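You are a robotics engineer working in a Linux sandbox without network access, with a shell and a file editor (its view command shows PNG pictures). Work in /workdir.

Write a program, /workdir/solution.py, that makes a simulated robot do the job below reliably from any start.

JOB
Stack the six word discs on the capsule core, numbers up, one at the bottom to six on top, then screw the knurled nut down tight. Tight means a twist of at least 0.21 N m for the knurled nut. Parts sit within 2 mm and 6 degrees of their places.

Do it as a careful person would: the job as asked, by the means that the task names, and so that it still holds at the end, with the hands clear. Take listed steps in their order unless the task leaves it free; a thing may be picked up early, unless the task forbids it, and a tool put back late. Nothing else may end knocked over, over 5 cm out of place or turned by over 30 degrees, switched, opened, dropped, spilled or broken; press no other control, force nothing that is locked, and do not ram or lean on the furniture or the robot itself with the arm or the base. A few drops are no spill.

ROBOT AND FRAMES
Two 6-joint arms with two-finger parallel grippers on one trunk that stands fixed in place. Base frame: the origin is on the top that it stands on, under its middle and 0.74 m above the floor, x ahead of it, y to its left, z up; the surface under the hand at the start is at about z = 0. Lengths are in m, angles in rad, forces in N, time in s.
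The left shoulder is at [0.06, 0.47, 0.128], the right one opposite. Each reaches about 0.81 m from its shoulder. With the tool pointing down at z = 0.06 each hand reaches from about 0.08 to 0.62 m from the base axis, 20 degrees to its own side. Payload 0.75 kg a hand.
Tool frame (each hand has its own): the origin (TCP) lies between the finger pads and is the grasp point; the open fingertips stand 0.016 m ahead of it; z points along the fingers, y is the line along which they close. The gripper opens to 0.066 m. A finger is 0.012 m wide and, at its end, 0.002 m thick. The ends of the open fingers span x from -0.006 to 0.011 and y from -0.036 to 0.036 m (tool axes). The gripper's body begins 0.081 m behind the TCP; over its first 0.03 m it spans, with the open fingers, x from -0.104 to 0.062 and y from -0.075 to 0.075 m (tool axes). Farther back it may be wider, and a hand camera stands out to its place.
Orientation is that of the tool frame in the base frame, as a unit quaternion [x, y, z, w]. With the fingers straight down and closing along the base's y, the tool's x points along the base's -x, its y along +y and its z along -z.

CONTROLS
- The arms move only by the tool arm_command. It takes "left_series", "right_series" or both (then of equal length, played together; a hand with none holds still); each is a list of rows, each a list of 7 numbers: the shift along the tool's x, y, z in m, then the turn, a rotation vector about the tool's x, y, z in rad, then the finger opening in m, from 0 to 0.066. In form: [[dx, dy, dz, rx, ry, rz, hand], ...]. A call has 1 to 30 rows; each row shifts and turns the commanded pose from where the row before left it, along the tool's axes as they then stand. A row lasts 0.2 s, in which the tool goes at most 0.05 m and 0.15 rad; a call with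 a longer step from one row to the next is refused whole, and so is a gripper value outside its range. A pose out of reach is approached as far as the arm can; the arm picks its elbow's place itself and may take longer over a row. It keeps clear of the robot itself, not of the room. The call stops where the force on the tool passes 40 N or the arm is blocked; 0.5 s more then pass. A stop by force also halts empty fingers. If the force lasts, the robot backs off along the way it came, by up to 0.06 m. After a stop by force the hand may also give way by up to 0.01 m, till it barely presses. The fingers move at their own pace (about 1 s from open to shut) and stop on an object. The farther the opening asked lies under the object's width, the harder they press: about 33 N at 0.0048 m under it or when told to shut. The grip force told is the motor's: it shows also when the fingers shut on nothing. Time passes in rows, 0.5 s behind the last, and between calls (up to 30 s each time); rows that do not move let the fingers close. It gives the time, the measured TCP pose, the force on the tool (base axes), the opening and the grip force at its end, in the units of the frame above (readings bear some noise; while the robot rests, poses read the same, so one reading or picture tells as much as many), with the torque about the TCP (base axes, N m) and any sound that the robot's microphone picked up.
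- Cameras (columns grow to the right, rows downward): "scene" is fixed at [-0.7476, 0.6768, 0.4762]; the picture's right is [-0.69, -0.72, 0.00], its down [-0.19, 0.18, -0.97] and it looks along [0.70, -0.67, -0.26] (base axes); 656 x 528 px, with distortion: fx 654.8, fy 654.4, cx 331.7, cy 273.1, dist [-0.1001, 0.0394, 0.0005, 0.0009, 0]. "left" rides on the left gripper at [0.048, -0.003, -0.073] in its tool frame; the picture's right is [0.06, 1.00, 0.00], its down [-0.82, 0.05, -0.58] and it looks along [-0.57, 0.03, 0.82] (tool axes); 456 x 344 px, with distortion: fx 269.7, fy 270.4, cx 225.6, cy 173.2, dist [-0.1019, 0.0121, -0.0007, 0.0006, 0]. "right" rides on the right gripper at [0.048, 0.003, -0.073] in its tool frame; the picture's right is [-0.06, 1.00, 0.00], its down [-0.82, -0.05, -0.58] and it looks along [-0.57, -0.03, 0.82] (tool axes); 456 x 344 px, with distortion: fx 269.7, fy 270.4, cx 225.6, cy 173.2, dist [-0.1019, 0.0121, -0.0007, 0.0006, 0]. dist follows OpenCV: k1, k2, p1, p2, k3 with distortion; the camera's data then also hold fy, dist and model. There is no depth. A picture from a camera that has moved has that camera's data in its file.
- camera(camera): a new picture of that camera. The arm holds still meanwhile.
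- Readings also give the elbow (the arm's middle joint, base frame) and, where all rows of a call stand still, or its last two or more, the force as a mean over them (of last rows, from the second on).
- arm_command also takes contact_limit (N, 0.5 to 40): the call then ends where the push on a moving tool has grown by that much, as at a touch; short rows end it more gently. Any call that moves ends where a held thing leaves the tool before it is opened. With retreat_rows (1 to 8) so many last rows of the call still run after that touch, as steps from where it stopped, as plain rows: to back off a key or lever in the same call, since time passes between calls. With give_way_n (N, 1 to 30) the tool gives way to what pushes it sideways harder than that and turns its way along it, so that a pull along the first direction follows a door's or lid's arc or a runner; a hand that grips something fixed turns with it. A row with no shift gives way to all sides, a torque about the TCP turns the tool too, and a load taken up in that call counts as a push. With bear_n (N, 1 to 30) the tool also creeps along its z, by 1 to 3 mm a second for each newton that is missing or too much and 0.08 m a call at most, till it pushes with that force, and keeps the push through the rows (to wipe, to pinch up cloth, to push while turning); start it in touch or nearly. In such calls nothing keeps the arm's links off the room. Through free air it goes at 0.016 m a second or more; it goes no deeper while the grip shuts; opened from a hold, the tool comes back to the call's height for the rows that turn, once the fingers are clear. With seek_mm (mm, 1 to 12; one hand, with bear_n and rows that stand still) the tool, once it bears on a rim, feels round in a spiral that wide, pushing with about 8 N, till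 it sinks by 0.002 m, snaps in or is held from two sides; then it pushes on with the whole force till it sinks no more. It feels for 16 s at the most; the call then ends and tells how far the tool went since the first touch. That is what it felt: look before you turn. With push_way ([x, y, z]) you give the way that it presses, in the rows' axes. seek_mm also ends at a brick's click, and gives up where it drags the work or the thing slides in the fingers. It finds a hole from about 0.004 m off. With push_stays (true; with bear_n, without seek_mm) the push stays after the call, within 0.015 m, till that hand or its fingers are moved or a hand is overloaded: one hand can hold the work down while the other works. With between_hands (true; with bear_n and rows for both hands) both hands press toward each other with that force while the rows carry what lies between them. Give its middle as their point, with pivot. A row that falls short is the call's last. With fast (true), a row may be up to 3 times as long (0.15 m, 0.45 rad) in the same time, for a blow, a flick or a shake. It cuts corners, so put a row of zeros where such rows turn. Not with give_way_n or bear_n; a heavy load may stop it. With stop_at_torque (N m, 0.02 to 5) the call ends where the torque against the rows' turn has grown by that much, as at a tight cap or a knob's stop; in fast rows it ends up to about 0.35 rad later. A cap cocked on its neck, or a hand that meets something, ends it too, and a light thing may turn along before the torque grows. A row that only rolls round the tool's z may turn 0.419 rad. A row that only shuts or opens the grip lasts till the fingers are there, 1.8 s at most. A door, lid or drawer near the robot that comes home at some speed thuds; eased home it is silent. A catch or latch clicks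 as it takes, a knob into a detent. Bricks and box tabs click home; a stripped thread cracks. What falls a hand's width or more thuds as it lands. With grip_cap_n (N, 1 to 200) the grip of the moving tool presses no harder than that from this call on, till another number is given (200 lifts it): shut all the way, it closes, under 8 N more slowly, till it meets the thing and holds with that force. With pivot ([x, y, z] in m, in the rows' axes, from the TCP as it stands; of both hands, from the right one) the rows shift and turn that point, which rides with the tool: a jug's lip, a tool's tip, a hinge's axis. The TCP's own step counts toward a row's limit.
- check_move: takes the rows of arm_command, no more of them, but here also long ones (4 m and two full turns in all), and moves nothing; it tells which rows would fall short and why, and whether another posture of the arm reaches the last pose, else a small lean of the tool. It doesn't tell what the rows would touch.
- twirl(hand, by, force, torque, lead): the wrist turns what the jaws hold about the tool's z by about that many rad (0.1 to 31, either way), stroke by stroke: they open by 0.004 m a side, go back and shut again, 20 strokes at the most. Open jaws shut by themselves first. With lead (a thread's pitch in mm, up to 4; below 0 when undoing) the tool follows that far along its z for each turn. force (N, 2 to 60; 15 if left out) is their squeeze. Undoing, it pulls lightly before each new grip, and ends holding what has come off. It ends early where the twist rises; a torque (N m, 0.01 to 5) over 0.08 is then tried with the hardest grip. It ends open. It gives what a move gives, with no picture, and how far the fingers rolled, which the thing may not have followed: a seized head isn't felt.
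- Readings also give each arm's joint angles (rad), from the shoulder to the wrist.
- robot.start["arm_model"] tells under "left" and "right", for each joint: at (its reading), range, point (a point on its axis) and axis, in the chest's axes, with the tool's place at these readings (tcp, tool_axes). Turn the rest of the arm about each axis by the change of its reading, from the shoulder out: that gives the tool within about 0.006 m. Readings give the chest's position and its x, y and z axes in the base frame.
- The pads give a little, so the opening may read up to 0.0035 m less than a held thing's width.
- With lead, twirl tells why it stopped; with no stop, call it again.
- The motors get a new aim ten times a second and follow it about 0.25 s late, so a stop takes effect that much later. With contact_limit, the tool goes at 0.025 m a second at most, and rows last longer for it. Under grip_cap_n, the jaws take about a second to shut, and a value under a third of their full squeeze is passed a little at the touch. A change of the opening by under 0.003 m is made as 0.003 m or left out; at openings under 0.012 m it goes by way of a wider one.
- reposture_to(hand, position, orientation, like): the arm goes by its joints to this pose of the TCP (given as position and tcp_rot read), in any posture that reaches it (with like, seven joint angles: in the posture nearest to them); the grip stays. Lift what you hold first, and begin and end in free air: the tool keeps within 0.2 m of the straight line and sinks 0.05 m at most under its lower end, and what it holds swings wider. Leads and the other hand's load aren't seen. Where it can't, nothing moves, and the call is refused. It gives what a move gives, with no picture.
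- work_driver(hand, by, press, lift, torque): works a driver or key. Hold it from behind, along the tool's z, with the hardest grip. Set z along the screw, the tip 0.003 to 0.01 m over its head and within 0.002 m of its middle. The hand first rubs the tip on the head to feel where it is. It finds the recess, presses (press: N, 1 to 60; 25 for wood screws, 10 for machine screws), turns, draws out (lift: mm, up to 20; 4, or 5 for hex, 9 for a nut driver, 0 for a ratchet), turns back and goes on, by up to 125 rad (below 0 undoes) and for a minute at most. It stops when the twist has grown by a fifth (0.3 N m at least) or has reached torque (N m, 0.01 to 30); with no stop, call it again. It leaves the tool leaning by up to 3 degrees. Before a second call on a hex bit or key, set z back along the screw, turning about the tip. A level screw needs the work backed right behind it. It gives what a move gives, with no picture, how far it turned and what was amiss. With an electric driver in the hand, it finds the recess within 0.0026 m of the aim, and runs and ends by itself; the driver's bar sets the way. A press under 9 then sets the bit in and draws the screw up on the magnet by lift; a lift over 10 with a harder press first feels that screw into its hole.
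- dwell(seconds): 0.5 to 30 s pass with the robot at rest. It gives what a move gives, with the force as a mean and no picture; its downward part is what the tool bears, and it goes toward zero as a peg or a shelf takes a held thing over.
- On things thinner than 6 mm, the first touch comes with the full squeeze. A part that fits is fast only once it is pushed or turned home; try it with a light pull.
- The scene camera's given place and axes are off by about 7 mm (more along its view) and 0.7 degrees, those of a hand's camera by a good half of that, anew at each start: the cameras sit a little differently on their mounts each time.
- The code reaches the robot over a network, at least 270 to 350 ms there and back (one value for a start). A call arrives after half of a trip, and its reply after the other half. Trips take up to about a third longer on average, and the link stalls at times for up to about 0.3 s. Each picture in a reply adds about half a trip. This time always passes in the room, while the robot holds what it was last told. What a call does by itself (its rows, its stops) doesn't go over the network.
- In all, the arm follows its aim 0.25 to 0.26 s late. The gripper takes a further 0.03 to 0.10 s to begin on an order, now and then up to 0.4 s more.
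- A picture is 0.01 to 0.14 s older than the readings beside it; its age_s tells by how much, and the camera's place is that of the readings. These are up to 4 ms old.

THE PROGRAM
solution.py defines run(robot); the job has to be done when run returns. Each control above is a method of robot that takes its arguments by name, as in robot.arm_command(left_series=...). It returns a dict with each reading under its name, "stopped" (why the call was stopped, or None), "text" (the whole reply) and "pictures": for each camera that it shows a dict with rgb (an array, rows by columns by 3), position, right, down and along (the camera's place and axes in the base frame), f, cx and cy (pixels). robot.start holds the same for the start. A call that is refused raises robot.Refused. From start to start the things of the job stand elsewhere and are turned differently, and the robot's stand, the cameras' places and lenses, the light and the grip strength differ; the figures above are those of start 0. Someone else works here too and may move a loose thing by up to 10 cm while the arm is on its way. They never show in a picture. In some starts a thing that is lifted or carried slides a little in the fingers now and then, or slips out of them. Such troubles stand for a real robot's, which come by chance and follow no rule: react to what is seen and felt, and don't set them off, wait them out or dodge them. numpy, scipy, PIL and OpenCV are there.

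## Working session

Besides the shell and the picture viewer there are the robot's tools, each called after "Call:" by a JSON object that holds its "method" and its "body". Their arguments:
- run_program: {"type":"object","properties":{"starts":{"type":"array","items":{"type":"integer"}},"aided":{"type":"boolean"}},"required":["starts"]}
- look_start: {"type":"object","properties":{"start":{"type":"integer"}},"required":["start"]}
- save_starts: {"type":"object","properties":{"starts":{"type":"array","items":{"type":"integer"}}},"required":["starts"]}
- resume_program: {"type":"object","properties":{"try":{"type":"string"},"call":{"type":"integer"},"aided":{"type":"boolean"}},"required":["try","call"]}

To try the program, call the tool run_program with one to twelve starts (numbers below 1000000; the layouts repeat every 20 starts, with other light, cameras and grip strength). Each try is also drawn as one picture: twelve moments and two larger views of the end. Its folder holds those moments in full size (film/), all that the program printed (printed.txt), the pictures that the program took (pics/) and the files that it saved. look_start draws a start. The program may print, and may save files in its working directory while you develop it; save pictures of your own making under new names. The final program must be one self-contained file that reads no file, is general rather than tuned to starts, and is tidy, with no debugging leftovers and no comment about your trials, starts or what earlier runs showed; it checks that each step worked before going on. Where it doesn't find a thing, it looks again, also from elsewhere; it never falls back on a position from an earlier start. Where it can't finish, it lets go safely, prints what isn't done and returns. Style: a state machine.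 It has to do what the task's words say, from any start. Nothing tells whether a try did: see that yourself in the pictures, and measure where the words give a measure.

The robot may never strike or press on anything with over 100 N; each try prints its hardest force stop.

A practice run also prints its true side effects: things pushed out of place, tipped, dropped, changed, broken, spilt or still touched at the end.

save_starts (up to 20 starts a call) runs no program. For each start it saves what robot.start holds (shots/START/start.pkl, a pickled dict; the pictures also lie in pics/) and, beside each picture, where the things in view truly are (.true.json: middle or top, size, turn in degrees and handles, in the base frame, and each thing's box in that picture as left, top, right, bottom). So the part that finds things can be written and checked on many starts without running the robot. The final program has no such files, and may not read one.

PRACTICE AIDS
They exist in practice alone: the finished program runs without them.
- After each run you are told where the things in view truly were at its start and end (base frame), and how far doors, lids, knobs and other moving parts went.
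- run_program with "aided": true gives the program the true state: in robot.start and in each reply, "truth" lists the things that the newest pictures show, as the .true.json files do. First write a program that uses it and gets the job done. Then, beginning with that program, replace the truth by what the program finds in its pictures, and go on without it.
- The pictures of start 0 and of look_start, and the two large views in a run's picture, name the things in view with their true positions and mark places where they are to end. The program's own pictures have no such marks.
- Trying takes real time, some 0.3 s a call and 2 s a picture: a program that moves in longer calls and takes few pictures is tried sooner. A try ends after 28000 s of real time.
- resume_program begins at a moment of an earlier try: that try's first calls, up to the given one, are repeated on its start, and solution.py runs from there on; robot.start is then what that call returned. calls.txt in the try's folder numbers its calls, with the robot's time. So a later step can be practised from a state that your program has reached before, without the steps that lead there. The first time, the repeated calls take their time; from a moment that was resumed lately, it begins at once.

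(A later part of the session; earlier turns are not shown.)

Call:
{"method": "run_program", "body": {"starts": [54,55,56,57,59,71], "aided": false}}

```text
start 54: the program ran to its end; ended at 873 s after 597 calls; force stops 0; side effects: none; picture: runs/024_start54/film.png
truly, at the start (base frame, m): word disc middle [0.11, 0.128, 0.019], turned -56.0 degrees; word disc middle [0.185, 0.089, 0.019], turned -74.0 degrees; word disc middle [0.091, 0.186, 0.019], turned -65.0 degrees; word disc middle [0.148, 0.204, 0.019], turned -92.0 degrees; word disc middle [0.128, 0.071, 0.019], turned -47.0 degrees; word disc middle [0.167, 0.147, 0.019], turned -83.0 degrees; knurled nut middle [0.072, -0.201, 0.007], turned 11.0 degrees; capsule core middle [0.235, 0.0, 0.028], turned -90.0 degrees; capsule leaflet middle [0.429, 0.072, 0.133], turned -85.0 degrees; disc stand middle [0.138, 0.138, 0.01], turned -72.0 degrees
truly, at the end (base frame, m): word disc middle [0.235, 0.0, 0.024], turned -57.0 degrees; word disc middle [0.235, 0.0, 0.029], turned -68.0 degrees; word disc middle [0.235, 0.0, 0.032], turned -92.0 degrees; word disc middle [0.235, 0.0, 0.035], turned -63.0 degrees; word disc middle [0.235, 0.0, 0.038], turned -87.0 degrees; knurled nut middle [0.235, 0.0, 0.047], turned 32.0 degrees; boxed capsule kit middle [0.523, -0.467, 0.066], turned -89.0 degrees; disc stand middle [0.138, 0.138, 0.01], turned -72.0 degrees; boxed capsule kit middle [0.527, -0.47, 0.022], turned -90.0 degrees; capsule leaflet middle [0.429, 0.072, 0.133], turned -85.0 degrees; boxed capsule kit middle [0.532, -0.593, 0.022], turned -88.0 degrees; capsule core middle [0.235, 0.0, 0.028], turned -92.0 degrees
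5. 24.]
   [573] roll q7 -2.551 lead 0.029 at [232.8   4.   64.1] F [ 0.7 -0.9  0.5] M [-9. -3. 20.]
   [574] roll q7 -2.499 lead 0.007 at [233.5   4.1  64. ] F [ 1.2 -0.2 -0.1] M [6. 4. 6.]
   [575] roll q7 -2.474 lead 0.012 at [234.3   4.5  63.9] F [3.5 2.1 2.2] M [-10.  -5.   3.]
   [575] twists [20. 25. 22.]
== TIGHTEN part 7 [575] t 835.3 cpu 31
   [576] grip 66 gap 65.8 force 0.0 at [231.1   3.4  64. ]
   [576] settle True miss [-3.2 -1.1  0.1] F [-2.2 -6.3 -1.2]
   [577] roll q7 -2.694 lead 0.001 at [230.7   3.6  64. ] F [-2.7 -6.3 -2. ] M [ 11. -11.   2.]
   [578] holder s0.58 v0.77 [230.6   3.    2.3] ax [0. 0.]
   [578] nut s0.84 v1.00 printed False in holder [ 1.9  0.5 55. ]  
   [581] settle True miss [ 1.1  0.4 -1.3] F [1.1 4.8 1.5]
   [582] grip 0 gap 26.9 force 23.7 at [231.8   3.3  60. ]
   [583] roll q7 -2.698 lead 0.027 at [231.8   3.3  60. ] F [1.6 6.7 2.7] M [-13.  13.  23.]
   [584] roll q7 -2.675 lead 0.033 at [231.9   3.3  60. ] F [1.5 6.4 2.9] M [-6. 17. 28.]
   [585] roll q7 -2.646 lead 0.035 at [232.1   3.5  60. ] F [2.8 7.3 2.6] M [-5. 17. 30.]
   [586] roll q7 -2.616 lead 0.035 at [232.3   3.5  59.9] F [3.7 9.6 3.1] M [-5. 18. 30.]
   [587] roll q7 -2.589 lead 0.038 at [232.2   3.5  59.8] F [1.9 4.4 0.4] M [10.  3. 30.]
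   [588] roll q7 -2.560 lead 0.039 at [232.3   3.5  59.8] F [2.2 4.4 1.2] M [ 5.  7. 31.]
   [589] roll q7 -2.525 lead 0.034 at [232.7   3.6  59.8] F [4.  8.9 2.4] M [-3. 11. 30.]
   [590] roll q7 -2.478 lead 0.017 at [233.7   3.8  60.3] F [3.6 9.  1.5] M [-6.  2.  9.]
   [591] roll q7 -2.446 lead 0.014 at [234.2   3.8  60.3] F [ 4.1 11.2  3.2] M [-12.   2.  13.]
   [592] roll q7 -2.425 lead 0.024 at [234.5   3.6  59.9] F [ 3.9 11.5  4.1] M [-13.   0.  12.]
   [593] grip 66 gap 65.5 force 0.0 at [234.3   1.7  59. ]
   [593] twists [20. 25. 22. 26.]
== INSPECT part 7 [593] t 860.0 cpu 32
   [594] r -> [230.6 -27.  110. ] err [-4.1 -0.3 -2.9] [-0.6  0.5 -0.1] F [ 3.1 10.3  0.2] gap 65.5
   [595] holder s0.90 v0.68 [227.3   4.6   2.4] ax [ 2.4 -1.5] tilt [-2.3 -2.4 -0. ]
   [595] holder s0.90 v0.68 [231.7   1.8   1.7] ax [0. 0.]
   [595] nut s0.82 v1.00 printed False in holder [ 0.1  0.3 55.1]  
   [595] inspected s0.82 v1.00 top [ 0.1  0.3 55.1] False
== FINISH part 7 [595] t 866.3 cpu 32
   [596] grip 66 gap 65.5 force 0.1 at [226.4 -27.6 107.2]
   [597] r -> [ 240. -380.  220.] err [ 0.3 -1.4 -1.3] [0.9 0.4 0.2] F [3.3 2.  1.4] gap 65.5
Done: six discs are stacked and the nut has taken a twist of about 0.26 N m.

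start 55: the program ran to its end; ended at 573 s after 377 calls; force stops 0; side effects: none; picture: runs/024_start55/film.png
truly, at the start (base frame, m): word disc middle [0.135, 0.168, 0.019], turned -106.0 degrees; word disc middle [0.154, 0.086, 0.019], turned -124.0 degrees; word disc middle [0.166, 0.22, 0.019], turned -115.0 degrees; word disc middle [0.217, 0.188, 0.019], turned -142.0 degrees; word disc middle [0.103, 0.117, 0.019], turned -97.0 degrees; word disc middle [0.186, 0.137, 0.019], turned -133.0 degrees; knurled nut middle [0.234, -0.332, 0.007], turned -26.0 degrees; capsule leaflet middle [0.411, -0.17, 0.133], turned -100.0 degrees; capsule core middle [0.185, -0.1, 0.028], turned -90.0 degrees; disc stand middle [0.16, 0.153, 0.01], turned -122.0 degrees
truly, at the end (base frame, m): word disc middle [0.185, -0.1, 0.024], turned -107.0 degrees; word disc middle [0.185, -0.1, 0.026], turned -127.0 degrees; word disc middle [0.184, -0.1, 0.029], turned -115.0 degrees; word disc middle [0.184, -0.1, 0.032], turned -137.0 degrees; word disc middle [0.185, -0.1, 0.035], turned -99.0 degrees; word disc middle [0.185, -0.1, 0.038], turned -133.0 degrees; knurled nut middle [0.185, -0.1, 0.047], turned 30.0 degrees; capsule leaflet middle [0.411, -0.17, 0.133], turned -100.0 degrees; disc stand middle [0.16, 0.153, 0.01], turned -121.0 degrees; boxed capsule kit middle [0.473, -0.567, 0.066], turned -89.0 degrees; capsule core middle [0.185, -0.1, 0.028], turned -92.0 degrees; boxed capsule kit middle [0.477, -0.57, 0.022], turned -90.0 degrees; boxed capsule kit middle [0.482, -0.693, 0.022], turned -88.0 degrees
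3.  3.4] M [-23.   3.  21.]
   [357] roll q7 -2.313 lead 0.047 at [ 188.5 -102.2   59.4] F [0.9 1.4 1.9] M [-27.  -1.  22.]
   [358] roll q7 -2.286 lead 0.050 at [ 188.5 -102.3   59.4] F [0.9 1.6 0.9] M [-12.  -3.  30.]
   [359] roll q7 -2.260 lead 0.054 at [ 188.5 -102.2   59.4] F [ 0.1 -0.8 -0.1] M [14. -2. 31.]
   [360] roll q7 -2.229 lead 0.053 at [ 188.5 -102.3   59.4] F [1.9 0.8 1.5] M [-29.   1.  31.]
   [361] roll q7 -2.203 lead 0.057 at [ 188.5 -102.3   59.4] F [0.7 0.  1.3] M [-21.   7.  34.]
   [362] roll q7 -2.175 lead 0.059 at [ 188.5 -102.2   59.4] F [0.8 3.3 2.2] M [-25.   7.  35.]
   [363] roll q7 -2.144 lead 0.058 at [ 188.6 -102.2   59.3] F [2.4 3.7 2.3] M [-24.   8.  33.]
   [364] roll q7 -2.120 lead 0.064 at [ 188.5 -102.3   59.4] F [0.5 1.7 0.2] M [ -6. -14.  45.]
   [364] twists [34.]
== TIGHTEN part 7 [364] t 549.3 cpu 25
   [365] grip 66 gap 65.6 force 0.0 at [ 189.3 -102.6   59.2]
   [365] settle True miss [ 0.8 -0.3 -0.2] F [ 1.  -0.1  0.1]
   [366] roll q7 -2.693 lead 0.004 at [ 188.7 -102.9   59.4] F [-1.5 -3.3 -1.2] M [18. -5. -2.]
   [367] holder s0.77 v0.79 [ 188.2 -102.1   -0.8] ax [ 0. -0.]
   [367] nut s0.89 v1.00 printed False in holder [ 0.1  0.3 54.1]  
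   [367] settle True miss [ 1.1 -0.4 -0.3] F [-1.5 -3.3 -1.2]
   [368] grip 0 gap 26.5 force 33.1 at [ 188.4 -102.6   59.6]
   [369] roll q7 -2.694 lead 0.035 at [ 188.4 -102.6   59.6] F [1.1 1.3 0.2] M [-25.  -7.  10.]
   [370] roll q7 -2.674 lead 0.045 at [ 188.4 -102.4   59.5] F [1.2 1.5 1.7] M [-26.  -3.  23.]
   [371] roll q7 -2.650 lead 0.050 at [ 188.5 -102.5   59.3] F [1.3 1.6 1.1] M [-24.   3.  34.]
   [372] roll q7 -2.631 lead 0.062 at [ 188.5 -102.5   59.3] F [-0.1 -3.6  0.1] M [ 11. -18.  36.]
   [373] grip 66 gap 65.6 force 0.1 at [ 189.  -102.6   59.4]
   [373] twists [34. 30.]
== INSPECT part 7 [373] t 561.3 cpu 25
   [374] r -> [ 188.2 -132.1  110. ] err [-0.1 -0.1 -2.1] [-0.3  0.4 -0. ] F [ 1.9  6.9 -0.8] gap 65.6
   [375] holder s0.94 v0.68 [ 188.4 -104.2   -1.6] ax [0.5 0.2] tilt [ 1.1  1.3 -0. ]
   [375] holder s0.94 v0.67 [ 189.4 -103.7   -1.5] ax [-0. -0.]
   [375] nut s0.81 v1.00 printed False in holder [-0.9 -2.9 59.3]  
   [375] inspected s0.81 v1.00 top [-0.9 -2.9 59.3] False
== FINISH part 7 [375] t 567.7 cpu 25
   [376] grip 66 gap 65.6 force 0.0 at [ 188.  -132.6  108.1]
   [377] r -> [ 240. -380.  220.] err [ 0.7 -1.3 -3.2] [0.5 0.1 0.2] F [ 0.6  0.8 -3.9] gap 65.6
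Done: six discs are stacked and the nut has taken a twist of about 0.34 N m.

start 56: the program ran to its end; ended at 662 s after 452 calls; force stops 0; side effects: none; picture: runs/024_start56/film.png
truly, at the start (base frame, m): word disc middle [0.13, 0.109, 0.019], turned -70.0 degrees; word disc middle [0.194, 0.053, 0.019], turned -88.0 degrees; word disc middle [0.126, 0.168, 0.019], turned -79.0 degrees; word disc middle [0.186, 0.173, 0.019], turned -106.0 degrees; word disc middle [0.134, 0.049, 0.019], turned -61.0 degrees; word disc middle [0.19, 0.113, 0.019], turned -97.0 degrees; knurled nut middle [0.33, -0.161, 0.007], turned -115.0 degrees; capsule core middle [0.285, -0.05, 0.028], turned -90.0 degrees; capsule leaflet middle [0.519, -0.08, 0.133], turned -94.0 degrees; disc stand middle [0.16, 0.111, 0.01], turned -86.0 degrees
truly, at the end (base frame, m): word disc middle [0.285, -0.05, 0.024], turned -105.0 degrees; word disc middle [0.285, -0.05, 0.026], turned -131.0 degrees; word disc middle [0.285, -0.05, 0.029], turned -131.0 degrees; word disc middle [0.285, -0.05, 0.032], turned -162.0 degrees; word disc middle [0.285, -0.05, 0.035], turned -102.0 degrees; word disc middle [0.285, -0.05, 0.038], turned -162.0 degrees; knurled nut middle [0.285, -0.05, 0.047], turned -55.0 degrees; disc stand middle [0.159, 0.111, 0.01], turned -86.0 degrees; capsule core middle [0.285, -0.05, 0.028], turned -92.0 degrees; capsule leaflet middle [0.519, -0.08, 0.133], turned -94.0 degrees
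3] M [18. -6. 42.]
   [425] twists [34.]
== TIGHTEN part 7 [425] t 619.9 cpu 28
   [426] grip 66 gap 65.7 force 0.1 at [286.3 -46.4  55.7]
   [426] settle True miss [-0.3 -0.2 -0.1] F [ 0.8  0.6 -1. ]
   [427] roll q7 -2.690 lead 0.007 at [286.  -46.4  55.8] F [ 0.5  0.4 -1. ] M [ 15. -11.   3.]
   [428] holder s0.58 v0.79 [290.  -44.3  -3.3] ax [0. 0.]
   [428] nut s0.88 v1.00 printed False in holder [-0.1 -0.3 55. ]  
   [433] settle True miss [ 0.1  0.2 -1.7] F [0.7 2.6 1.5]
   [434] grip 0 gap 27.0 force 26.8 at [289.6 -45.4  54.5]
   [435] roll q7 -2.679 lead 0.024 at [289.6 -45.4  54.5] F [1.  2.  4.3] M [-19.   3.   6.]
   [436] roll q7 -2.659 lead 0.034 at [289.5 -45.3  54.5] F [-0.1 -1.1  2.1] M [14.  8. 18.]
   [437] roll q7 -2.634 lead 0.038 at [289.5 -45.3  54.5] F [0.5 0.4 2.8] M [ 0.  0. 23.]
   [438] roll q7 -2.600 lead 0.034 at [289.5 -45.3  54.5] F [0.4 0.4 1.6] M [ 4. -4. 23.]
   [439] roll q7 -2.571 lead 0.035 at [289.5 -45.3  54.4] F [ 0.1 -0.6  2.6] M [ 3. -2. 21.]
   [440] roll q7 -2.534 lead 0.029 at [289.4 -45.3  54.4] F [ 1.  -1.3  2.4] M [ 2. -2. 15.]
   [441] roll q7 -2.505 lead 0.030 at [289.4 -45.4  54.3] F [2.1 3.8 1.8] M [-7.  4. 13.]
   [442] roll q7 -2.475 lead 0.030 at [289.4 -45.4  54.3] F [0.9 0.  2.6] M [-1.  3. 15.]
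   [443] roll q7 -2.439 lead 0.024 at [289.4 -45.4  54.3] F [ 0.2 -2.1  1.1] M [21.  6.  9.]
   [444] roll q7 -2.421 lead 0.036 at [289.3 -45.3  54.3] F [ 0.8 -0.6  1. ] M [ 7.  0. 18.]
   [445] roll q7 -2.401 lead 0.046 at [289.3 -45.3  54.3] F [0.8 0.3 2. ] M [ 9. -3. 28.]
   [446] roll q7 -2.375 lead 0.050 at [289.2 -45.3  54.3] F [ 0.4 -1.5 -0.1] M [15. -6. 37.]
   [447] roll q7 -2.354 lead 0.059 at [289.2 -45.3  54.2] F [-0.1 -0.9  1. ] M [12. -4. 36.]
   [448] grip 66 gap 65.7 force 0.0 at [288.9 -45.2  54.4]
   [448] twists [34. 32.]
== INSPECT part 7 [448] t 649.6 cpu 29
   [449] r -> [290.  -74.3 110. ] err [-0.1  1.1 -2.8] [-0.3  0.3 -0.2] F [ 3.9  6.5 -1.6] gap 65.7
   [450] holder s0.96 v0.66 [292.4 -45.7  -3.2] ax [-0.5 -0.5] tilt [ 2.4  4.9 -0.1]
   [450] holder s0.95 v0.66 [291.4 -46.7  -3.5] ax [ 0. -0.]
   [450] nut s0.80 v1.00 printed False in holder [-0.8  0.5 54.1]  
   [450] inspected s0.80 v1.00 top [-0.8  0.5 54.1] False
== FINISH part 7 [450] t 655.6 cpu 29
   [451] grip 66 gap 65.7 force 0.0 at [289.8 -73.4 107.4]
   [452] r -> [ 240. -380.  220.] err [ 0.7 -3.3 -1.7] [0.2 0.5 0.2] F [3.5 3.  1.7] gap 65.7
Done: six discs are stacked and the nut has taken a twist of about 0.34 N m.

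start 57: the program ran to its end; ended at 570 s after 340 calls; force stops 0; side effects: none; picture: runs/024_start57/film.png
truly, at the start (base frame, m): word disc middle [0.119, 0.091, 0.019], turned -59.0 degrees; word disc middle [0.193, 0.049, 0.019], turned -77.0 degrees; word disc middle [0.103, 0.149, 0.019], turned -68.0 degrees; word disc middle [0.161, 0.164, 0.019], turned -95.0 degrees; word disc middle [0.135, 0.033, 0.019], turned -50.0 degrees; word disc middle [0.177, 0.107, 0.019], turned -86.0 degrees; knurled nut middle [0.22, -0.28, 0.007], turned 87.0 degrees; capsule leaflet middle [0.415, 0.0, 0.133], turned -75.0 degrees; disc stand middle [0.148, 0.099, 0.01], turned -75.0 degrees; capsule core middle [0.185, -0.1, 0.028], turned -90.0 degrees; boxed capsule kit middle [0.473, -0.567, 0.066], turned -89.0 degrees; boxed capsule kit middle [0.477, -0.57, 0.022], turned -90.0 degrees
truly, at the end (base frame, m): word disc middle [0.185, -0.1, 0.024], turned -62.0 degrees; word disc middle [0.185, -0.1, 0.026], turned -79.0 degrees; word disc middle [0.185, -0.1, 0.029], turned -71.0 degrees; word disc middle [0.185, -0.1, 0.032], turned -97.0 degrees; word disc middle [0.185, -0.1, 0.035], turned -52.0 degrees; word disc middle [0.185, -0.1, 0.038], turned -100.0 degrees; knurled nut middle [0.185, -0.1, 0.047], turned 146.0 degrees; boxed capsule kit middle [0.473, -0.567, 0.066], turned -89.0 degrees; capsule core middle [0.185, -0.1, 0.028], turned -92.0 degrees; boxed capsule kit middle [0.477, -0.57, 0.022], turned -90.0 degrees; disc stand middle [0.148, 0.099, 0.01], turned -75.0 degrees; capsule leaflet middle [0.415, 0.0, 0.133], turned -75.0 degrees; boxed capsule kit middle [0.482, -0.693, 0.022], turned -88.0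 degrees
.4] M [ 22. -13.  25.]
   [320] roll q7 -2.220 lead 0.038 at [ 185.9 -103.8   60.7] F [0.7 2.  0. ] M [-6.  4. 24.]
   [321] roll q7 -2.201 lead 0.048 at [ 185.9 -103.8   60.7] F [1.3 1.8 1.9] M [-16.   5.  28.]
   [322] roll q7 -2.173 lead 0.050 at [ 185.9 -103.8   60.7] F [0.6 3.9 0.7] M [-15.   8.  32.]
   [323] roll q7 -2.143 lead 0.050 at [ 185.9 -103.8   60.7] F [0.4 3.2 0.4] M [-14.  10.  27.]
   [324] roll q7 -2.117 lead 0.055 at [ 185.9 -103.7   60.8] F [ 0.1 -2.9 -0.5] M [ 29. -15.  34.]
   [325] roll q7 -2.083 lead 0.050 at [ 186.  -103.7   60.8] F [-0.6 -1.3  0.3] M [ 26. -15.  36.]
   [325] twists [30.]
== TIGHTEN part 7 [325] t 542.3 cpu 24
   [326] grip 66 gap 65.5 force 0.0 at [ 186.2 -104.6   61. ]
   [326] settle True miss [ 0.2 -0.9  0.2] F [-1.  -2.6 -1.3]
   [327] roll q7 -2.692 lead 0.006 at [ 186.1 -104.5   61. ] F [-1.8 -3.  -0.1] M [ 1. -4. -1.]
   [328] holder s0.84 v0.79 [ 186.  -103.4   -0.2] ax [0. 0.]
   [328] nut s0.96 v1.00 printed False in holder [ 0.3  0.2 54. ]  
   [328] settle True miss [ 0.5 -0.6  0.7] F [-1.8 -3.  -0.1]
   [329] grip 0 gap 26.6 force 33.1 at [ 186.  -104.2   61.1]
   [330] roll q7 -2.685 lead 0.029 at [ 186.  -104.2   61.1] F [-0.8 -1.8  1. ] M [-11.  -2.  12.]
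   [331] roll q7 -2.674 lead 0.049 at [ 186.  -104.1   61.1] F [ 0.1 -0.7  1.1] M [-16.   1.  23.]
   [332] roll q7 -2.649 lead 0.053 at [ 186.  -104.1   61.1] F [ 0.2 -0.1  1.7] M [-15.   4.  32.]
   [333] roll q7 -2.618 lead 0.052 at [ 186.1 -103.9   61.1] F [1.2 1.5 1.7] M [-22.   6.  35.]
   [334] roll q7 -2.583 lead 0.047 at [ 186.  -103.8   61. ] F [ 0.1 -0.9  0.3] M [ 0. 11. 34.]
   [335] roll q7 -2.564 lead 0.058 at [ 186.  -103.7   61.1] F [-0.1 -1.5 -0.6] M [16. -6. 40.]
   [336] grip 66 gap 65.5 force 0.0 at [ 186.9 -104.    61.1]
   [336] twists [30. 32.]
== INSPECT part 7 [336] t 558.2 cpu 24
   [337] r -> [ 186.  -133.4  110. ] err [ 1.1 -1.3 -2.8] [-0.3  0.3 -0.3] F [ 2.7  4.4 -2. ] gap 65.5
   [338] holder s0.92 v0.68 [ 186.4 -103.1   -0.2] ax [0.3 0.7] tilt [ 1.4 -1.5 -0. ]
   [338] holder s0.92 v0.67 [ 187.  -101.8    0.2] ax [0. 0.]
   [338] nut s0.96 v1.00 printed False in holder [-0.8 -3.6 56.9]  
   [338] inspected s0.96 v1.00 top [-0.8 -3.6 56.9] False
== FINISH part 7 [338] t 564.6 cpu 25
   [339] grip 66 gap 65.5 force 0.1 at [ 187.  -134.9  107.4]
   [340] r -> [ 240. -380.  220.] err [ 2.6  0.8 -1. ] [0.8 0.4 0. ] F [ 0.8  0.6 -3. ] gap 65.5
Done: six discs are stacked and the nut has taken a twist of about 0.32 N m.

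start 59: the program ran to its end; ended at 543 s after 328 calls; force stops 0; side effects: none; picture: runs/024_start59/film.png
truly, at the start (base frame, m): word disc middle [0.194, 0.084, 0.019], turned -82.0 degrees; word disc middle [0.244, 0.016, 0.019], turned -100.0 degrees; word disc middle [0.203, 0.143, 0.019], turned -91.0 degrees; word disc middle [0.262, 0.134, 0.019], turned -118.0 degrees; word disc middle [0.185, 0.025, 0.019], turned -73.0 degrees; word disc middle [0.253, 0.075, 0.019], turned -109.0 degrees; knurled nut middle [0.305, -0.142, 0.007], turned 78.0 degrees; capsule core middle [0.335, -0.05, 0.028], turned -90.0 degrees; capsule leaflet middle [0.512, -0.065, 0.133], turned -89.0 degrees; disc stand middle [0.224, 0.08, 0.01], turned -98.0 degrees
truly, at the end (base frame, m): word disc middle [0.335, -0.05, 0.024], turned -86.0 degrees; word disc middle [0.335, -0.05, 0.026], turned -107.0 degrees; word disc middle [0.335, -0.05, 0.029], turned -92.0 degrees; word disc middle [0.335, -0.05, 0.032], turned -122.0 degrees; word disc middle [0.335, -0.05, 0.035], turned -80.0 degrees; word disc middle [0.335, -0.05, 0.038], turned -115.0 degrees; knurled nut middle [0.335, -0.05, 0.047], turned 136.0 degrees; disc stand middle [0.224, 0.079, 0.01], turned -98.0 degrees; capsule core middle [0.335, -0.05, 0.028], turned -92.0 degrees; capsule leaflet middle [0.512, -0.065, 0.133], turned -89.0 degrees; boxed capsule kit middle [0.623, -0.517, 0.066], turned -89.0 degrees
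 q7 -2.345 lead 0.045 at [340.9 -59.7  60.9] F [3.8 4.  1.4] M [-14.  11.  23.]
   [308] roll q7 -2.313 lead 0.043 at [340.9 -59.7  60.9] F [3.5 4.  1.4] M [-14.  12.  26.]
   [309] roll q7 -2.285 lead 0.046 at [340.8 -59.7  61. ] F [-2.7 -3.7 -0.2] M [ 16. -15.  31.]
   [310] roll q7 -2.256 lead 0.047 at [340.9 -59.7  60.9] F [2.3 3.1 2.1] M [-14.  12.  32.]
   [311] roll q7 -2.233 lead 0.053 at [340.9 -59.6  61. ] F [-2.9 -4.6  0.1] M [ 24. -14.  31.]
   [312] roll q7 -2.204 lead 0.054 at [341.1 -59.7  60.9] F [4.3 3.9 2.3] M [-15.  14.  33.]
   [313] roll q7 -2.171 lead 0.051 at [341.1 -59.6  61. ] F [-1.8 -4.3 -0.8] M [ 24. -18.  35.]
   [314] roll q7 -2.141 lead 0.051 at [341.2 -59.6  61. ] F [-3.1 -4.7  0.8] M [ 24. -11.  37.]
   [314] twists [31.]
== TIGHTEN part 7 [314] t 517.0 cpu 25
   [315] grip 66 gap 65.7 force 0.1 at [341.2 -60.4  61.3]
   [315] settle True miss [ 0.  -0.8  0.3] F [-3.1 -3.7 -1.5]
   [316] roll q7 -2.698 lead 0.008 at [341.9 -59.7  60.9] F [-1.  -2.2  0.4] M [ 2. -8.  0.]
   [317] holder s0.80 v0.81 [342.1 -58.9  -0.1] ax [-0. -0.]
   [317] nut s0.94 v1.00 printed False in holder [-0.2 -0.7 55. ]  
   [317] settle True miss [0.8 0.4 0.5] F [-1.  -2.2  0.4]
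   [318] grip 0 gap 26.7 force 27.2 at [341.8 -59.5  60.6]
   [319] roll q7 -2.688 lead 0.028 at [341.8 -59.5  60.7] F [-2.2 -4.6  0.3] M [24. -7. 17.]
   [320] roll q7 -2.680 lead 0.050 at [341.7 -59.5  60.8] F [-3.  -5.7 -0.1] M [ 23. -10.  34.]
   [321] roll q7 -2.655 lead 0.055 at [341.7 -59.5  60.8] F [-1.8 -3.8 -0.3] M [25. -9. 34.]
   [322] roll q7 -2.620 lead 0.051 at [342.  -59.4  60.7] F [3.1 3.4 1.5] M [-15.  14.  34.]
   [323] roll q7 -2.591 lead 0.051 at [342.1 -59.4  60.7] F [ 1.6 -0.7 -0.4] M [15. -3. 38.]
   [324] grip 66 gap 65.7 force 0.1 at [342.1 -59.9  60.8]
   [324] twists [31. 31.]
== INSPECT part 7 [324] t 531.3 cpu 25
   [325] r -> [342.1 -88.9 110. ] err [-0.1  0.3 -3.8] [-0.2  0.  -0.2] F [ 6.1  8.5 -0.5] gap 65.7
   [326] holder s0.92 v0.68 [342.5 -58.3   0.2] ax [-0.3 -0. ] tilt [ 4.2 -2.2  0. ]
   [326] holder s0.93 v0.66 [342.  -58.3   0.2] ax [-0. -0.]
   [326] nut s0.96 v1.00 printed False in holder [-1.  -4.  59.7]  
   [326] inspected s0.96 v1.00 top [-1.  -4.  59.7] False
== FINISH part 7 [326] t 537.4 cpu 26
   [327] grip 66 gap 65.7 force 0.0 at [341.9 -88.9 106.4]
   [328] r -> [ 240. -380.  220.] err [ 0.7 -1.5 -1.8] [ 0.7  0.3 -0.1] F [4.1 2.7 1.8] gap 65.7
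Done: six discs are stacked and the nut has taken a twist of about 0.31 N m.

start 71: the program ran to its end; ended at 720 s after 497 calls; force stops 0; side effects: none; picture: runs/024_start71/film.png
truly, at the start (base frame, m): word disc middle [0.211, 0.102, 0.019], turned -94.0 degrees; word disc middle [0.247, 0.025, 0.019], turned -112.0 degrees; word disc middle [0.232, 0.159, 0.019], turned -103.0 degrees; word disc middle [0.288, 0.138, 0.019], turned -130.0 degrees; word disc middle [0.19, 0.046, 0.019], turned -85.0 degrees; word disc middle [0.267, 0.082, 0.019], turned -121.0 degrees; knurled nut middle [0.355, -0.138, 0.007], turned 91.0 degrees; capsule core middle [0.335, -0.05, 0.028], turned -90.0 degrees; capsule leaflet middle [0.542, -0.071, 0.133], turned -78.0 degrees; disc stand middle [0.239, 0.092, 0.01], turned -110.0 degrees
truly, at the end (base frame, m): word disc middle [0.335, -0.05, 0.024], turned -98.0 degrees; word disc middle [0.335, -0.05, 0.026], turned -115.0 degrees; word disc middle [0.335, -0.05, 0.029], turned -109.0 degrees; word disc middle [0.335, -0.05, 0.032], turned -140.0 degrees; word disc middle [0.335, -0.05, 0.035], turned -94.0 degrees; word disc middle [0.335, -0.05, 0.038], turned -133.0 degrees; knurled nut middle [0.335, -0.05, 0.047], turned 150.0 degrees; disc stand middle [0.239, 0.092, 0.01], turned -110.0 degrees; capsule core middle [0.335, -0.05, 0.028], turned -92.0 degrees; boxed capsule kit middle [0.623, -0.517, 0.066], turned -89.0 degrees; capsule leaflet middle [0.542, -0.071, 0.133], turned -78.0 degrees
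 22.]
   [474] roll q7 -2.098 lead 0.048 at [339.1 -54.3  65.4] F [ 1.2  1.  -0.5] M [-12.   9.  28.]
   [475] roll q7 -2.075 lead 0.054 at [339.2 -54.3  65.4] F [ 0.7 -0.3  0. ] M [-7.  6. 31.]
   [476] roll q7 -2.045 lead 0.055 at [339.2 -54.3  65.5] F [ 0.  -1.   0.1] M [ 0.  1. 31.]
   [477] roll q7 -2.017 lead 0.057 at [339.5 -54.4  65.8] F [ 4.5  5.2 -0.1] M [-18.  13.  37.]
   [478] roll q7 -1.990 lead 0.059 at [339.6 -54.3  65.8] F [-1.4 -3.   0.5] M [ 29. -17.  37.]
   [478] twists [32.]
== TIGHTEN part 7 [478] t 687.8 cpu 30
   [479] grip 66 gap 66.1 force 0.0 at [339.3 -54.7  66.2]
   [479] settle True miss [-0.3 -0.4  0.4] F [ 0.7 -0.1 -0.6]
   [480] roll q7 -2.693 lead 0.009 at [338.9 -54.5  66.1] F [ 1.   0.  -0.5] M [-7.  2.  2.]
   [481] holder s0.88 v0.82 [341.3 -53.9   1. ] ax [0. 0.]
   [481] nut s0.90 v1.00 printed False in holder [-1.2 -0.8 52.9]  
   [483] settle True miss [-0.9  0.2 -1.9] F [3.8 5.8 1. ]
   [484] grip 0 gap 26.7 force 33.1 at [338.5 -55.1  59.6]
   [485] roll q7 -2.676 lead 0.019 at [338.4 -55.2  59.6] F [ 1.7  2.6 -0.2] M [-3. -1.  4.]
   [486] roll q7 -2.652 lead 0.025 at [338.6 -55.2  59.6] F [1.9 2.5 0.4] M [-7. -1.  8.]
   [487] roll q7 -2.633 lead 0.037 at [338.5 -55.3  59.6] F [ 1.4  2.9 -0.2] M [12. -9. 19.]
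   [488] roll q7 -2.607 lead 0.041 at [338.5 -55.4  59.7] F [ 2.1  2.9 -0.7] M [-5. -2. 23.]
   [489] roll q7 -2.582 lead 0.045 at [338.4 -55.4  59.6] F [2.2 2.9 0.4] M [-7.  3. 25.]
   [490] roll q7 -2.551 lead 0.044 at [338.3 -55.3  59.6] F [2.3 3.6 1.7] M [-17.   3.  25.]
   [491] roll q7 -2.529 lead 0.052 at [338.3 -55.3  59.6] F [ 2.   2.8 -0.2] M [-7. -2. 31.]
   [492] roll q7 -2.502 lead 0.055 at [338.2 -55.3  59.6] F [1.9 3.5 1. ] M [-2.  2. 39.]
   [493] grip 66 gap 65.5 force 0.1 at [338.1 -55.3  59.7]
   [493] twists [32. 30.]
== INSPECT part 7 [493] t 708.1 cpu 30
   [494] r -> [341.3 -83.9 110. ] err [-0.3  0.1 -3.7] [-0.2  0.4 -0. ] F [ 6.2  8.4 -0.6] gap 65.5
   [495] holder s0.90 v0.69 [339.3 -53.4   1.3] ax [-0.4 -0. ] tilt [ 3.1 -1.6  0. ]
   [495] holder s0.91 v0.66 [338.7 -53.3   1.2] ax [0. 0.]
   [495] nut s0.93 v1.00 printed False in holder [-1.  -2.8 56.8]  
   [495] inspected s0.93 v1.00 top [-1.  -2.8 56.8] False
== FINISH part 7 [495] t 713.9 cpu 30
   [496] grip 66 gap 65.5 force 0.1 at [340.9 -84.  106.5]
   [497] r -> [ 240. -380.  220.] err [ 3.4 -1.1 -2.1] [ 0.6  0.1 -0.1] F [3.7 2.3 0.3] gap 65.5
Done: six discs are stacked and the nut has taken a twist of about 0.32 N m.
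```

```bash
cd /workdir; cat > dev/sum.sh <<'EOF'
for d in runs/$1*; do echo "--- $d $(grep -c 'LEARN.*False' $d/printed.txt) touches; $(grep twists $d/printed.txt | tail -1 | sed 's/.*twists//') $(grep 'grip 0 gap' $d/printed.txt | tail -1 | awk '{print $7}') N"; grep -v "^   \|^==\|^Done" $d/printed.txt | cut -c1-150;  grep "^==" $d/printed.txt | awk '{printf "%s%s ", substr($2,1,4), $4}' | sed -E 's/FIND([1-6]) PICK[1-6] CARR[1-6] ALIG[1-6] THRE[1-6] INSP[1-6] /ok\1 /g; s/(RUN_7 )+/RUN+ /g'; echo; done
EOF
sh dev/sum.sh 024; awk '/== SEAT_NUT/{f=1} f' runs/024_start54/printed.txt | cut -c1-130 | head -130
```

```text
--- runs/024_start54 6 touches;  [20. 25. 22. 26.] 23.7 N
PREP1 FIND1 FIND1 PICK1 CARR1 ALIG1 THRE1 ALIG1 THRE1 INSP1 FIND2 PICK2 CARR2 ALIG2 THRE2 ALIG2 THRE2 ALIG2 THRE2 INSP2 FIND3 PICK3 CARR3 ALIG3 THRE3 ALIG3 THRE3 ALIG3 THRE3 ALIG3 THRE3 INSP3 ok4 ok5 ok6 FIND7 PICK7 CARR7 ALIG7 SEAT7 RUN+ TIGH7 RUN+ TIGH7 TIGH7 TIGH7 TIGH7 INSP7 FINI7 
--- runs/024_start55 3 touches;  [34. 30.] 33.1 N
PREP1 FIND1 FIND1 PICK1 CARR1 ALIG1 THRE1 ALIG1 THRE1 ALIG1 THRE1 INSP1 ok2 ok3 ok4 FIND5 PICK5 CARR5 ALIG5 THRE5 ALIG5 THRE5 INSP5 ok6 FIND7 PICK7 CARR7 ALIG7 SEAT7 RUN+ TIGH7 TIGH7 INSP7 FINI7 
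--- runs/024_start56 4 touches;  [34. 32.] 26.8 N
THREAD_DISC, disc 5: it catches on the core's tip
PREP1 FIND1 ok1 ok2 ok3 ok4 FIND5 PICK5 CARR5 ALIG5 THRE5 RECO5 CARR5 SET_5 FIND5 PICK5 CARR5 ALIG5 THRE5 ALIG5 THRE5 ALIG5 THRE5 ALIG5 THRE5 INSP5 ok6 FIND7 PICK7 CARR7 ALIG7 SEAT7 RUN+ TIGH7 TIGH7 INSP7 FINI7 
--- runs/024_start57 0 touches;  [30. 32.] 33.1 N
PREP1 FIND1 ok1 ok2 ok3 ok4 ok5 ok6 FIND7 PICK7 CARR7 ALIG7 SEAT7 RUN+ TIGH7 TIGH7 INSP7 FINI7 
--- runs/024_start59 1 touches;  [31. 31.] 27.2 N
PREP1 FIND1 FIND1 PICK1 CARR1 ALIG1 THRE1 ALIG1 THRE1 INSP1 ok2 ok3 ok4 ok5 ok6 FIND7 PICK7 CARR7 ALIG7 SEAT7 RUN+ TIGH7 TIGH7 INSP7 FINI7 
--- runs/024_start71 5 touches;  [32. 30.] 33.1 N
PREP1 FIND1 FIND1 PICK1 CARR1 ALIG1 THRE1 ALIG1 THRE1 INSP1 ok2 ok3 FIND4 PICK4 CARR4 ALIG4 THRE4 ALIG4 THRE4 INSP4 FIND5 PICK5 CARR5 ALIG5 THRE5 ALIG5 THRE5 INSP5 FIND6 PICK6 CARR6 ALIG6 THRE6 ALIG6 THRE6 ALIG6 THRE6 INSP6 FIND7 PICK7 CARR7 ALIG7 SEAT7 RUN+ TIGH7 RUN+ TIGH7 TIGH7 INSP7 FINI7 
== SEAT_NUT part 7 [356] t 488.6 cpu 27
   [356]     e [-1.  -1.6  2.1] F [ 2.   6.7 -0.6]
   [357]     e [-1.1 -1.8  2. ] F [-0.6 -3.2 -1.1]
   [358]     e [-0.5 -0.7  3.9] F [-4.1 -8.3 -2.2]
   [359]     e [-0.5 -0.5  4.1] F [-3.6 -7.6 -1.3]
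   [360]     e [-0.6  0.   3.5] F [-2.8 -9.5 -1.4]
   [361]     e [-0.4  0.2  2.5] F [-2.5 -7.6  0.2]
   [362]     e [-0.3  1.   2.1] F [-2.7 -3.9  3.1]
   [363]     e [0.  1.6 2. ] F [-0.3 -0.1  5.6]
   [364]     e [0.2 1.9 1.9] F [1.8 5.6 9. ]
   [365] held s0.93 v0.64 [ 2.6 -0.4  1.1] ax [ 0.6 -0. ]
   [365] holder s0.85 v0.48 [230.3   3.3   1.5] ax [0. 0.]
   [365]     e [0.5 2.3 1.8] F [1.8 5.6 9. ]
   [366]     e [0.3 2.2 1.9] F [ 3.4 10.7  8.9]
   [367] held s0.95 v0.65 [ 2.5 -0.   1.4] ax [ 0.6 -0. ]
   [367] holder s0.78 v0.48 [230.1   3.4   1.5] ax [0. 0.]
   [367]     e [0.1 2.2 1.6] F [ 3.4 10.7  8.9]
   [368] roll q7 2.694 lead 0.001 at [231.3   2.3  64.5] F [ 1.  -0.3  6.8] M [-17.  26.  -2.]
== RUN_DOWN part 7 [368] t 504.8 cpu 27
   [369] grip 66 gap 65.8 force 0.1 at [231.7   3.   64.3]
   [369] settle True miss [ 0.4  0.7 -0.2] F [-0.4 -1.9  1.4]
   [370] roll q7 -2.695 lead -0.006 at [231.6   3.5  63. ] F [ 0.7 -0.4  1.2] M [-15.  -1.   3.]
   [371] holder s0.58 v0.75 [230.7   3.4   1.9] ax [0. 0.]
   [371] nut s0.86 v1.00 printed False in holder [ 1.3 -0.5 60.5]  
   [372] settle True miss [ 0.   0.9 -0.5] F [1.  4.6 0.4]
   [373] grip 0 gap 27.4 force 12.8 at [231.2   2.7  60.6]
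   !![374] arm_command: stopped in row 8 (right hand): the torque grew by the amount asked; the commanded pose is now the measured
   [374] roll q7 -0.819 lead 0.000 at [231.6   2.8  57.7] F [-0.5 -0.9 -0.7] M [ 9. -6. -2.]
== TIGHTEN part 7 [374] t 517.8 cpu 27
   [375] grip 66 gap 65.5 force 0.0 at [231.8   2.3  57.9]
   [375] settle True miss [ 0.2 -0.5  0.2] F [-0.7 -4.4 -0.2]
   [376] roll q7 -2.694 lead -0.000 at [232.    3.   57.9] F [ 0.8 -1.2 -0.2] M [15. -6. -4.]
   [377] holder s0.61 v0.75 [230.9   3.2   2.3] ax [0. 0.]
   [377] nut s0.86 v1.00 printed False in holder [ 1.5 -0.4 61. ]  
   [380] settle True miss [-0.4  0.2  1.1] F [-1.2 -5.  -1.3]
   [381] grip 0 gap 27.4 force 24.6 at [231.8   3.3  64.4]
   [382] roll q7 -2.679 lead 0.013 at [231.5   3.4  64.5] F [ 0.3 -1.5  0.8] M [ 2. -7.  6.]
   [383] roll q7 -2.645 lead 0.010 at [231.1   3.2  65.3] F [-2.8 -5.8 -0.2] M [24.  1.  2.]
   [384] roll q7 -2.613 lead 0.008 at [231.    3.2  65.6] F [-2.1 -6.4 -0.3] M [25.  4.  6.]
   [385] roll q7 -2.584 lead 0.008 at [231.6   4.1  65. ] F [-1.1 -1.7  0.4] M [18.  0.  1.]
   [386] roll q7 -2.556 lead 0.010 at [231.5   4.1  65. ] F [1.9 3.6 0.1] M [ 7. 11.  1.]
   [387] roll q7 -2.523 lead 0.008 at [231.5   4.   65. ] F [1.9 2.1 0.3] M [20.  4.  4.]
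   [388] roll q7 -2.493 lead 0.008 at [231.5   3.9  65. ] F [ 1.6  5.7 -0.3] M [-4. 12.  4.]
   [389] roll q7 -2.462 lead 0.007 at [231.5   3.9  65. ] F [ 1.5  4.9 -0.2] M [13.  7. -2.]
   [390] roll q7 -2.434 lead 0.008 at [231.4   3.9  65.1] F [1.  2.7 0.2] M [ 8. 10.  1.]
   [391] roll q7 -2.407 lead 0.011 at [231.4   3.8  65.1] F [-0.4  0.1 -0.9] M [15.  3.  3.]
   [392] roll q7 -2.376 lead 0.011 at [231.4   3.8  65.1] F [ 0.7 -1.7 -0.3] M [18.  5.  0.]
   [393] roll q7 -2.345 lead 0.010 at [231.4   3.8  65.1] F [-0.7 -0.7 -1.1] M [16.  5.  1.]
   [394] roll q7 -2.320 lead 0.014 at [231.5   3.7  65.1] F [1.7 2.3 0.1] M [-7.  1.  4.]
   [395] roll q7 -2.287 lead 0.011 at [231.4   3.7  65.2] F [-0.9 -3.5  0.7] M [28.  4.  5.]
   [396] roll q7 -2.254 lead 0.009 at [231.4   3.6  65.3] F [-0.3 -2.1 -0.4] M [30.  1.  5.]
   [397] roll q7 -2.226 lead 0.010 at [231.4   3.7  65.4] F [-0.4 -0.2  0.1] M [15.  5.  6.]
   [398] roll q7 -2.196 lead 0.010 at [231.4   3.6  65.4] F [-0.3 -1.   0.5] M [15.  5. -1.]
   [399] roll q7 -2.165 lead 0.010 at [231.4   3.6  65.4] F [0.4 2.3 0.2] M [9. 8. 4.]
   [400] roll q7 -2.140 lead 0.014 at [231.4   3.5  64.9] F [2.  7.8 0.4] M [-16.  -2.   9.]
   [401] roll q7 -2.106 lead 0.010 at [231.4   3.4  64.8] F [ 0.6  2.5 -0.1] M [19.  5.  2.]
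   [402] roll q7 -2.073 lead 0.007 at [231.4   3.4  64.9] F [ 0.4  1.6 -0.1] M [17.  5.  1.]
   [403] roll q7 -2.043 lead 0.008 at [231.4   3.4  64.9] F [0.2 1.9 0.2] M [21.  5.  2.]
   [404] roll q7 -2.013 lead 0.008 at [231.3   3.4  64.9] F [ 0.9  3.5 -0.4] M [ 8. 11.  4.]
   [405] roll q7 -1.987 lead 0.011 at [231.3   3.3  65. ] F [-1.5 -1.5  0.3] M [19.  4.  1.]
   [406] roll q7 -1.955 lead 0.009 at [231.3   3.3  65. ] F [ 0.8  0.  -0.5] M [9. 9. 1.]
   [407] roll q7 -1.921 lead 0.005 at [231.3   3.3  65. ] F [-0.6 -2.9 -0.3] M [20.  4. -2.]
   [408] roll q7 -1.901 lead 0.015 at [231.3   3.3  65.1] F [0.  1.  0.6] M [-8. -3.  3.]
   [409] roll q7 -1.863 lead 0.007 at [231.3   3.2  65.1] F [-1.2 -1.8 -0.7] M [20.  4.  1.]
   [410] roll q7 -1.830 lead 0.005 at [231.2   3.2  65.2] F [-1.4 -2.6  0.2] M [22.  3.  3.]
   [410] twists []
== RUN_DOWN part 7 [410] t 570.6 cpu 28
   [411] grip 66 gap 66.0 force 0.2 at [231.4   3.2  65.3]
   [411] settle True miss [0.2 0.  0.1] F [-0.6 -1.2 -1.8]
   [412] roll q7 -2.693 lead -0.002 at [231.6   3.7  65.7] F [-0.2 -0.7 -0.4] M [-7. -5. -2.]
   [413] holder s0.62 v0.74 [230.5   3.3   2.4] ax [0. 0.]
   [413] nut s0.87 v1.00 printed False in holder [ 1.6 -0.4 60.8]  
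   [421] settle False miss [-0.5 -1.2 -4.3] F [2.8 8.1 0.2]
   [423] settle True miss [ 0.3 -0.1  1.2] F [-2.1 -4.6 -2.1]
   [424] grip 0 gap 27.1 force 13.7 at [230.8   2.1  66.8]
   [425] roll q7 2.687 lead 0.017 at [230.1   3.3  66.6] F [-2.3 -4.5  0. ] M [ 9.  5. -1.]
== RUN_DOWN part 7 [425] t 594.5 cpu 28
   [426] grip 66 gap 65.8 force 0.0 at [231.4   3.1  66.7]
   [426] settle True miss [ 1.3 -0.2  0.1] F [-1.6 -4.9 -2.2]
   [427] roll q7 -2.690 lead 0.001 at [232.1   3.9  67.2] F [-0.7 -0.3  0.9] M [-13.   4.  -2.]
   [428] holder s0.62 v0.75 [230.3   3.3   2.2] ax [0. 0.]
   [428] nut s0.86 v1.00 printed False in holder [ 1.7 -0.  60.2]  
   [430] settle True miss [ 0.8  0.3 -1.7] F [2.4 6.9 1.4]
   [431] grip 0 gap 27.4 force 13.4 at [230.7   1.5  60.4]
   [432] roll q7 2.688 lead 0.012 at [229.8   2.4  59.9] F [ 0.3  0.2 -0.5] M [25. -2. -4.]
== RUN_DOWN part 7 [432] t 611.7 cpu 28
   [433] grip 66 gap 65.5 force 0.1 at [230.    2.   58.8]
   [433] settle True miss [ 0.2 -0.4 -1.1] F [2.9 7.3 0.4]
   [434] roll q7 -2.695 lead -0.001 at [230.4   0.1  59.2] F [ 1.1  2.9 -0.8] M [-13.  -4.   4.]
   [435] holder s0.59 v0.76 [230.4   3.3   2. ] ax [0. 0.]
   [435] nut s0.87 v1.00 printed False in holder [ 0.9 -0.4 58.4]  
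   [443] settle False miss [-0.9  0.7  2.2] F [-0.3 -2.6 -0.3]
   [443] settle True miss [-0.9  0.7  2.2] F [-0.3 -2.6 -0.3]
   [444] grip 0 gap 27.4 force 14.0 at [230.    2.7  64.9]
   [445] roll q7 2.682 lead 0.020 at [230.    3.6  64.5] F [-0.4 -3.1  0.1] M [ 3. -8.  8.]
== RUN_DOWN part 7 [445] t 635.9 cpu 29
   [446] grip 66 gap 66.0 force 0.1 at [230.1   3.6  64.6]
   [446] settle True miss [0.1 0.  0.1] F [-1.3 -3.5 -1.6]
   [447] roll q7 -2.688 lead -0.001 at [230.5   4.3  64.8] F [1.7 2.2 1.4] M [-13.   0.   0.]
   [448] holder s0.65 v0.75 [230.2   2.6   2.2] ax [0. 0.]
   [448] nut s0.87 v1.00 printed False in holder [ 1.4 -0.2 57.8]  
   [456] settle False miss [0.8 1.5 3.3] F [-1.  -3.5  0.1]
   [460] settle True miss [0.8 0.5 2.2] F [-2.2 -6.4 -1.4]
   [461] grip 0 gap 27.4 force 13.9 at [230.9   2.4  66.3]
   [462] roll q7 2.690 lead 0.018 at [230.6   3.4  66. ] F [-1.9 -6.   0. ] M [14. -7.  3.]
== RUN_DOWN part 7 [462] t 664.5 cpu 29
   [463] grip 66 gap 65.8 force 0.0 at [231.    4.5  65.9]
   [463] settle True miss [ 0.4  1.1 -0.1] F [0.4 2.5 1.1]
   [464] roll q7 -2.694 lead -0.002 at [231.2   3.7  66.8] F [-0.4 -4.2  0.4] M [-10.  12.  -2.]
   [465] holder s0.65 v0.77 [230.3   3.2   2.1] ax [0. 0.]
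   [465] nut s0.87 v1.00 printed False in holder [ 1.3  0.4 56.5]  
   [470] settle True miss [ 0.  -0.3  1.5] F [-1.8 -6.9 -1.9]
   [471] grip 0 gap 27.4 force 14.3 at [232.2   4.   66.6]
   [472] roll q7 2.689 lead 0.014 at [230.7   3.3  64.8] F [0.  2.5 2.4] M [-23.   6.   2.]
== RUN_DOWN part 7 [472] t 685.9 cpu 29
   [473] grip 66 gap 65.8 force 0.0 at [230.9   3.4  64.8]
   [473] settle True miss [0.2 0.1 0. ] F [-0.2 -0.1  0.6]
   [474] roll q7 -2.693 lead -0.003 at [231.5   4.1  66.5] F [-0.6 -0.2  0.8] M [-11.   5.   1.]
   [475] holder s0.59 v0.77 [230.3   2.4   2. ] ax [0. 0.]
   [475] nut s0.86 v1.00 printed False in holder [ 0.9 -0.1 54.7]  
   [483] settle False miss [1.1 3.5 4.1] F [2.3 3.2 2. ]
   [489] settle True miss [-0.1  0.3 -2.1] F [2.2 6.2 0.7]
   [490] grip 0 gap 27.4 force 13.6 at [229.4   0.7  59.7]
   [491] roll q7 2.679 lead 0.027 at [229.6   1.9  59.9] F [ 2.   2.5 -0.1] M [25.  2. 16.]
== RUN_DOWN part 7 [491] t 717.0 cpu 30
   [492] grip 66 gap 65.8 force 0.1 at [229.2   0.9  59.9]
   [492] settle True miss [-0.4 -1.   0. ] F [ 0.2  0.2 -0.6]
   [493] roll q7 -2.686 lead -0.004 at [229.5   0.9  59.4] F [2.6 6.  0. ] M [-4.  9. -1.]
   [494] holder s0.62 v0.78 [230.4   3.4   1.8] ax [0. 0.]
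   [494] nut s0.84 v1.00 printed False in holder [ 0.9 -0.2 53.4]  
```

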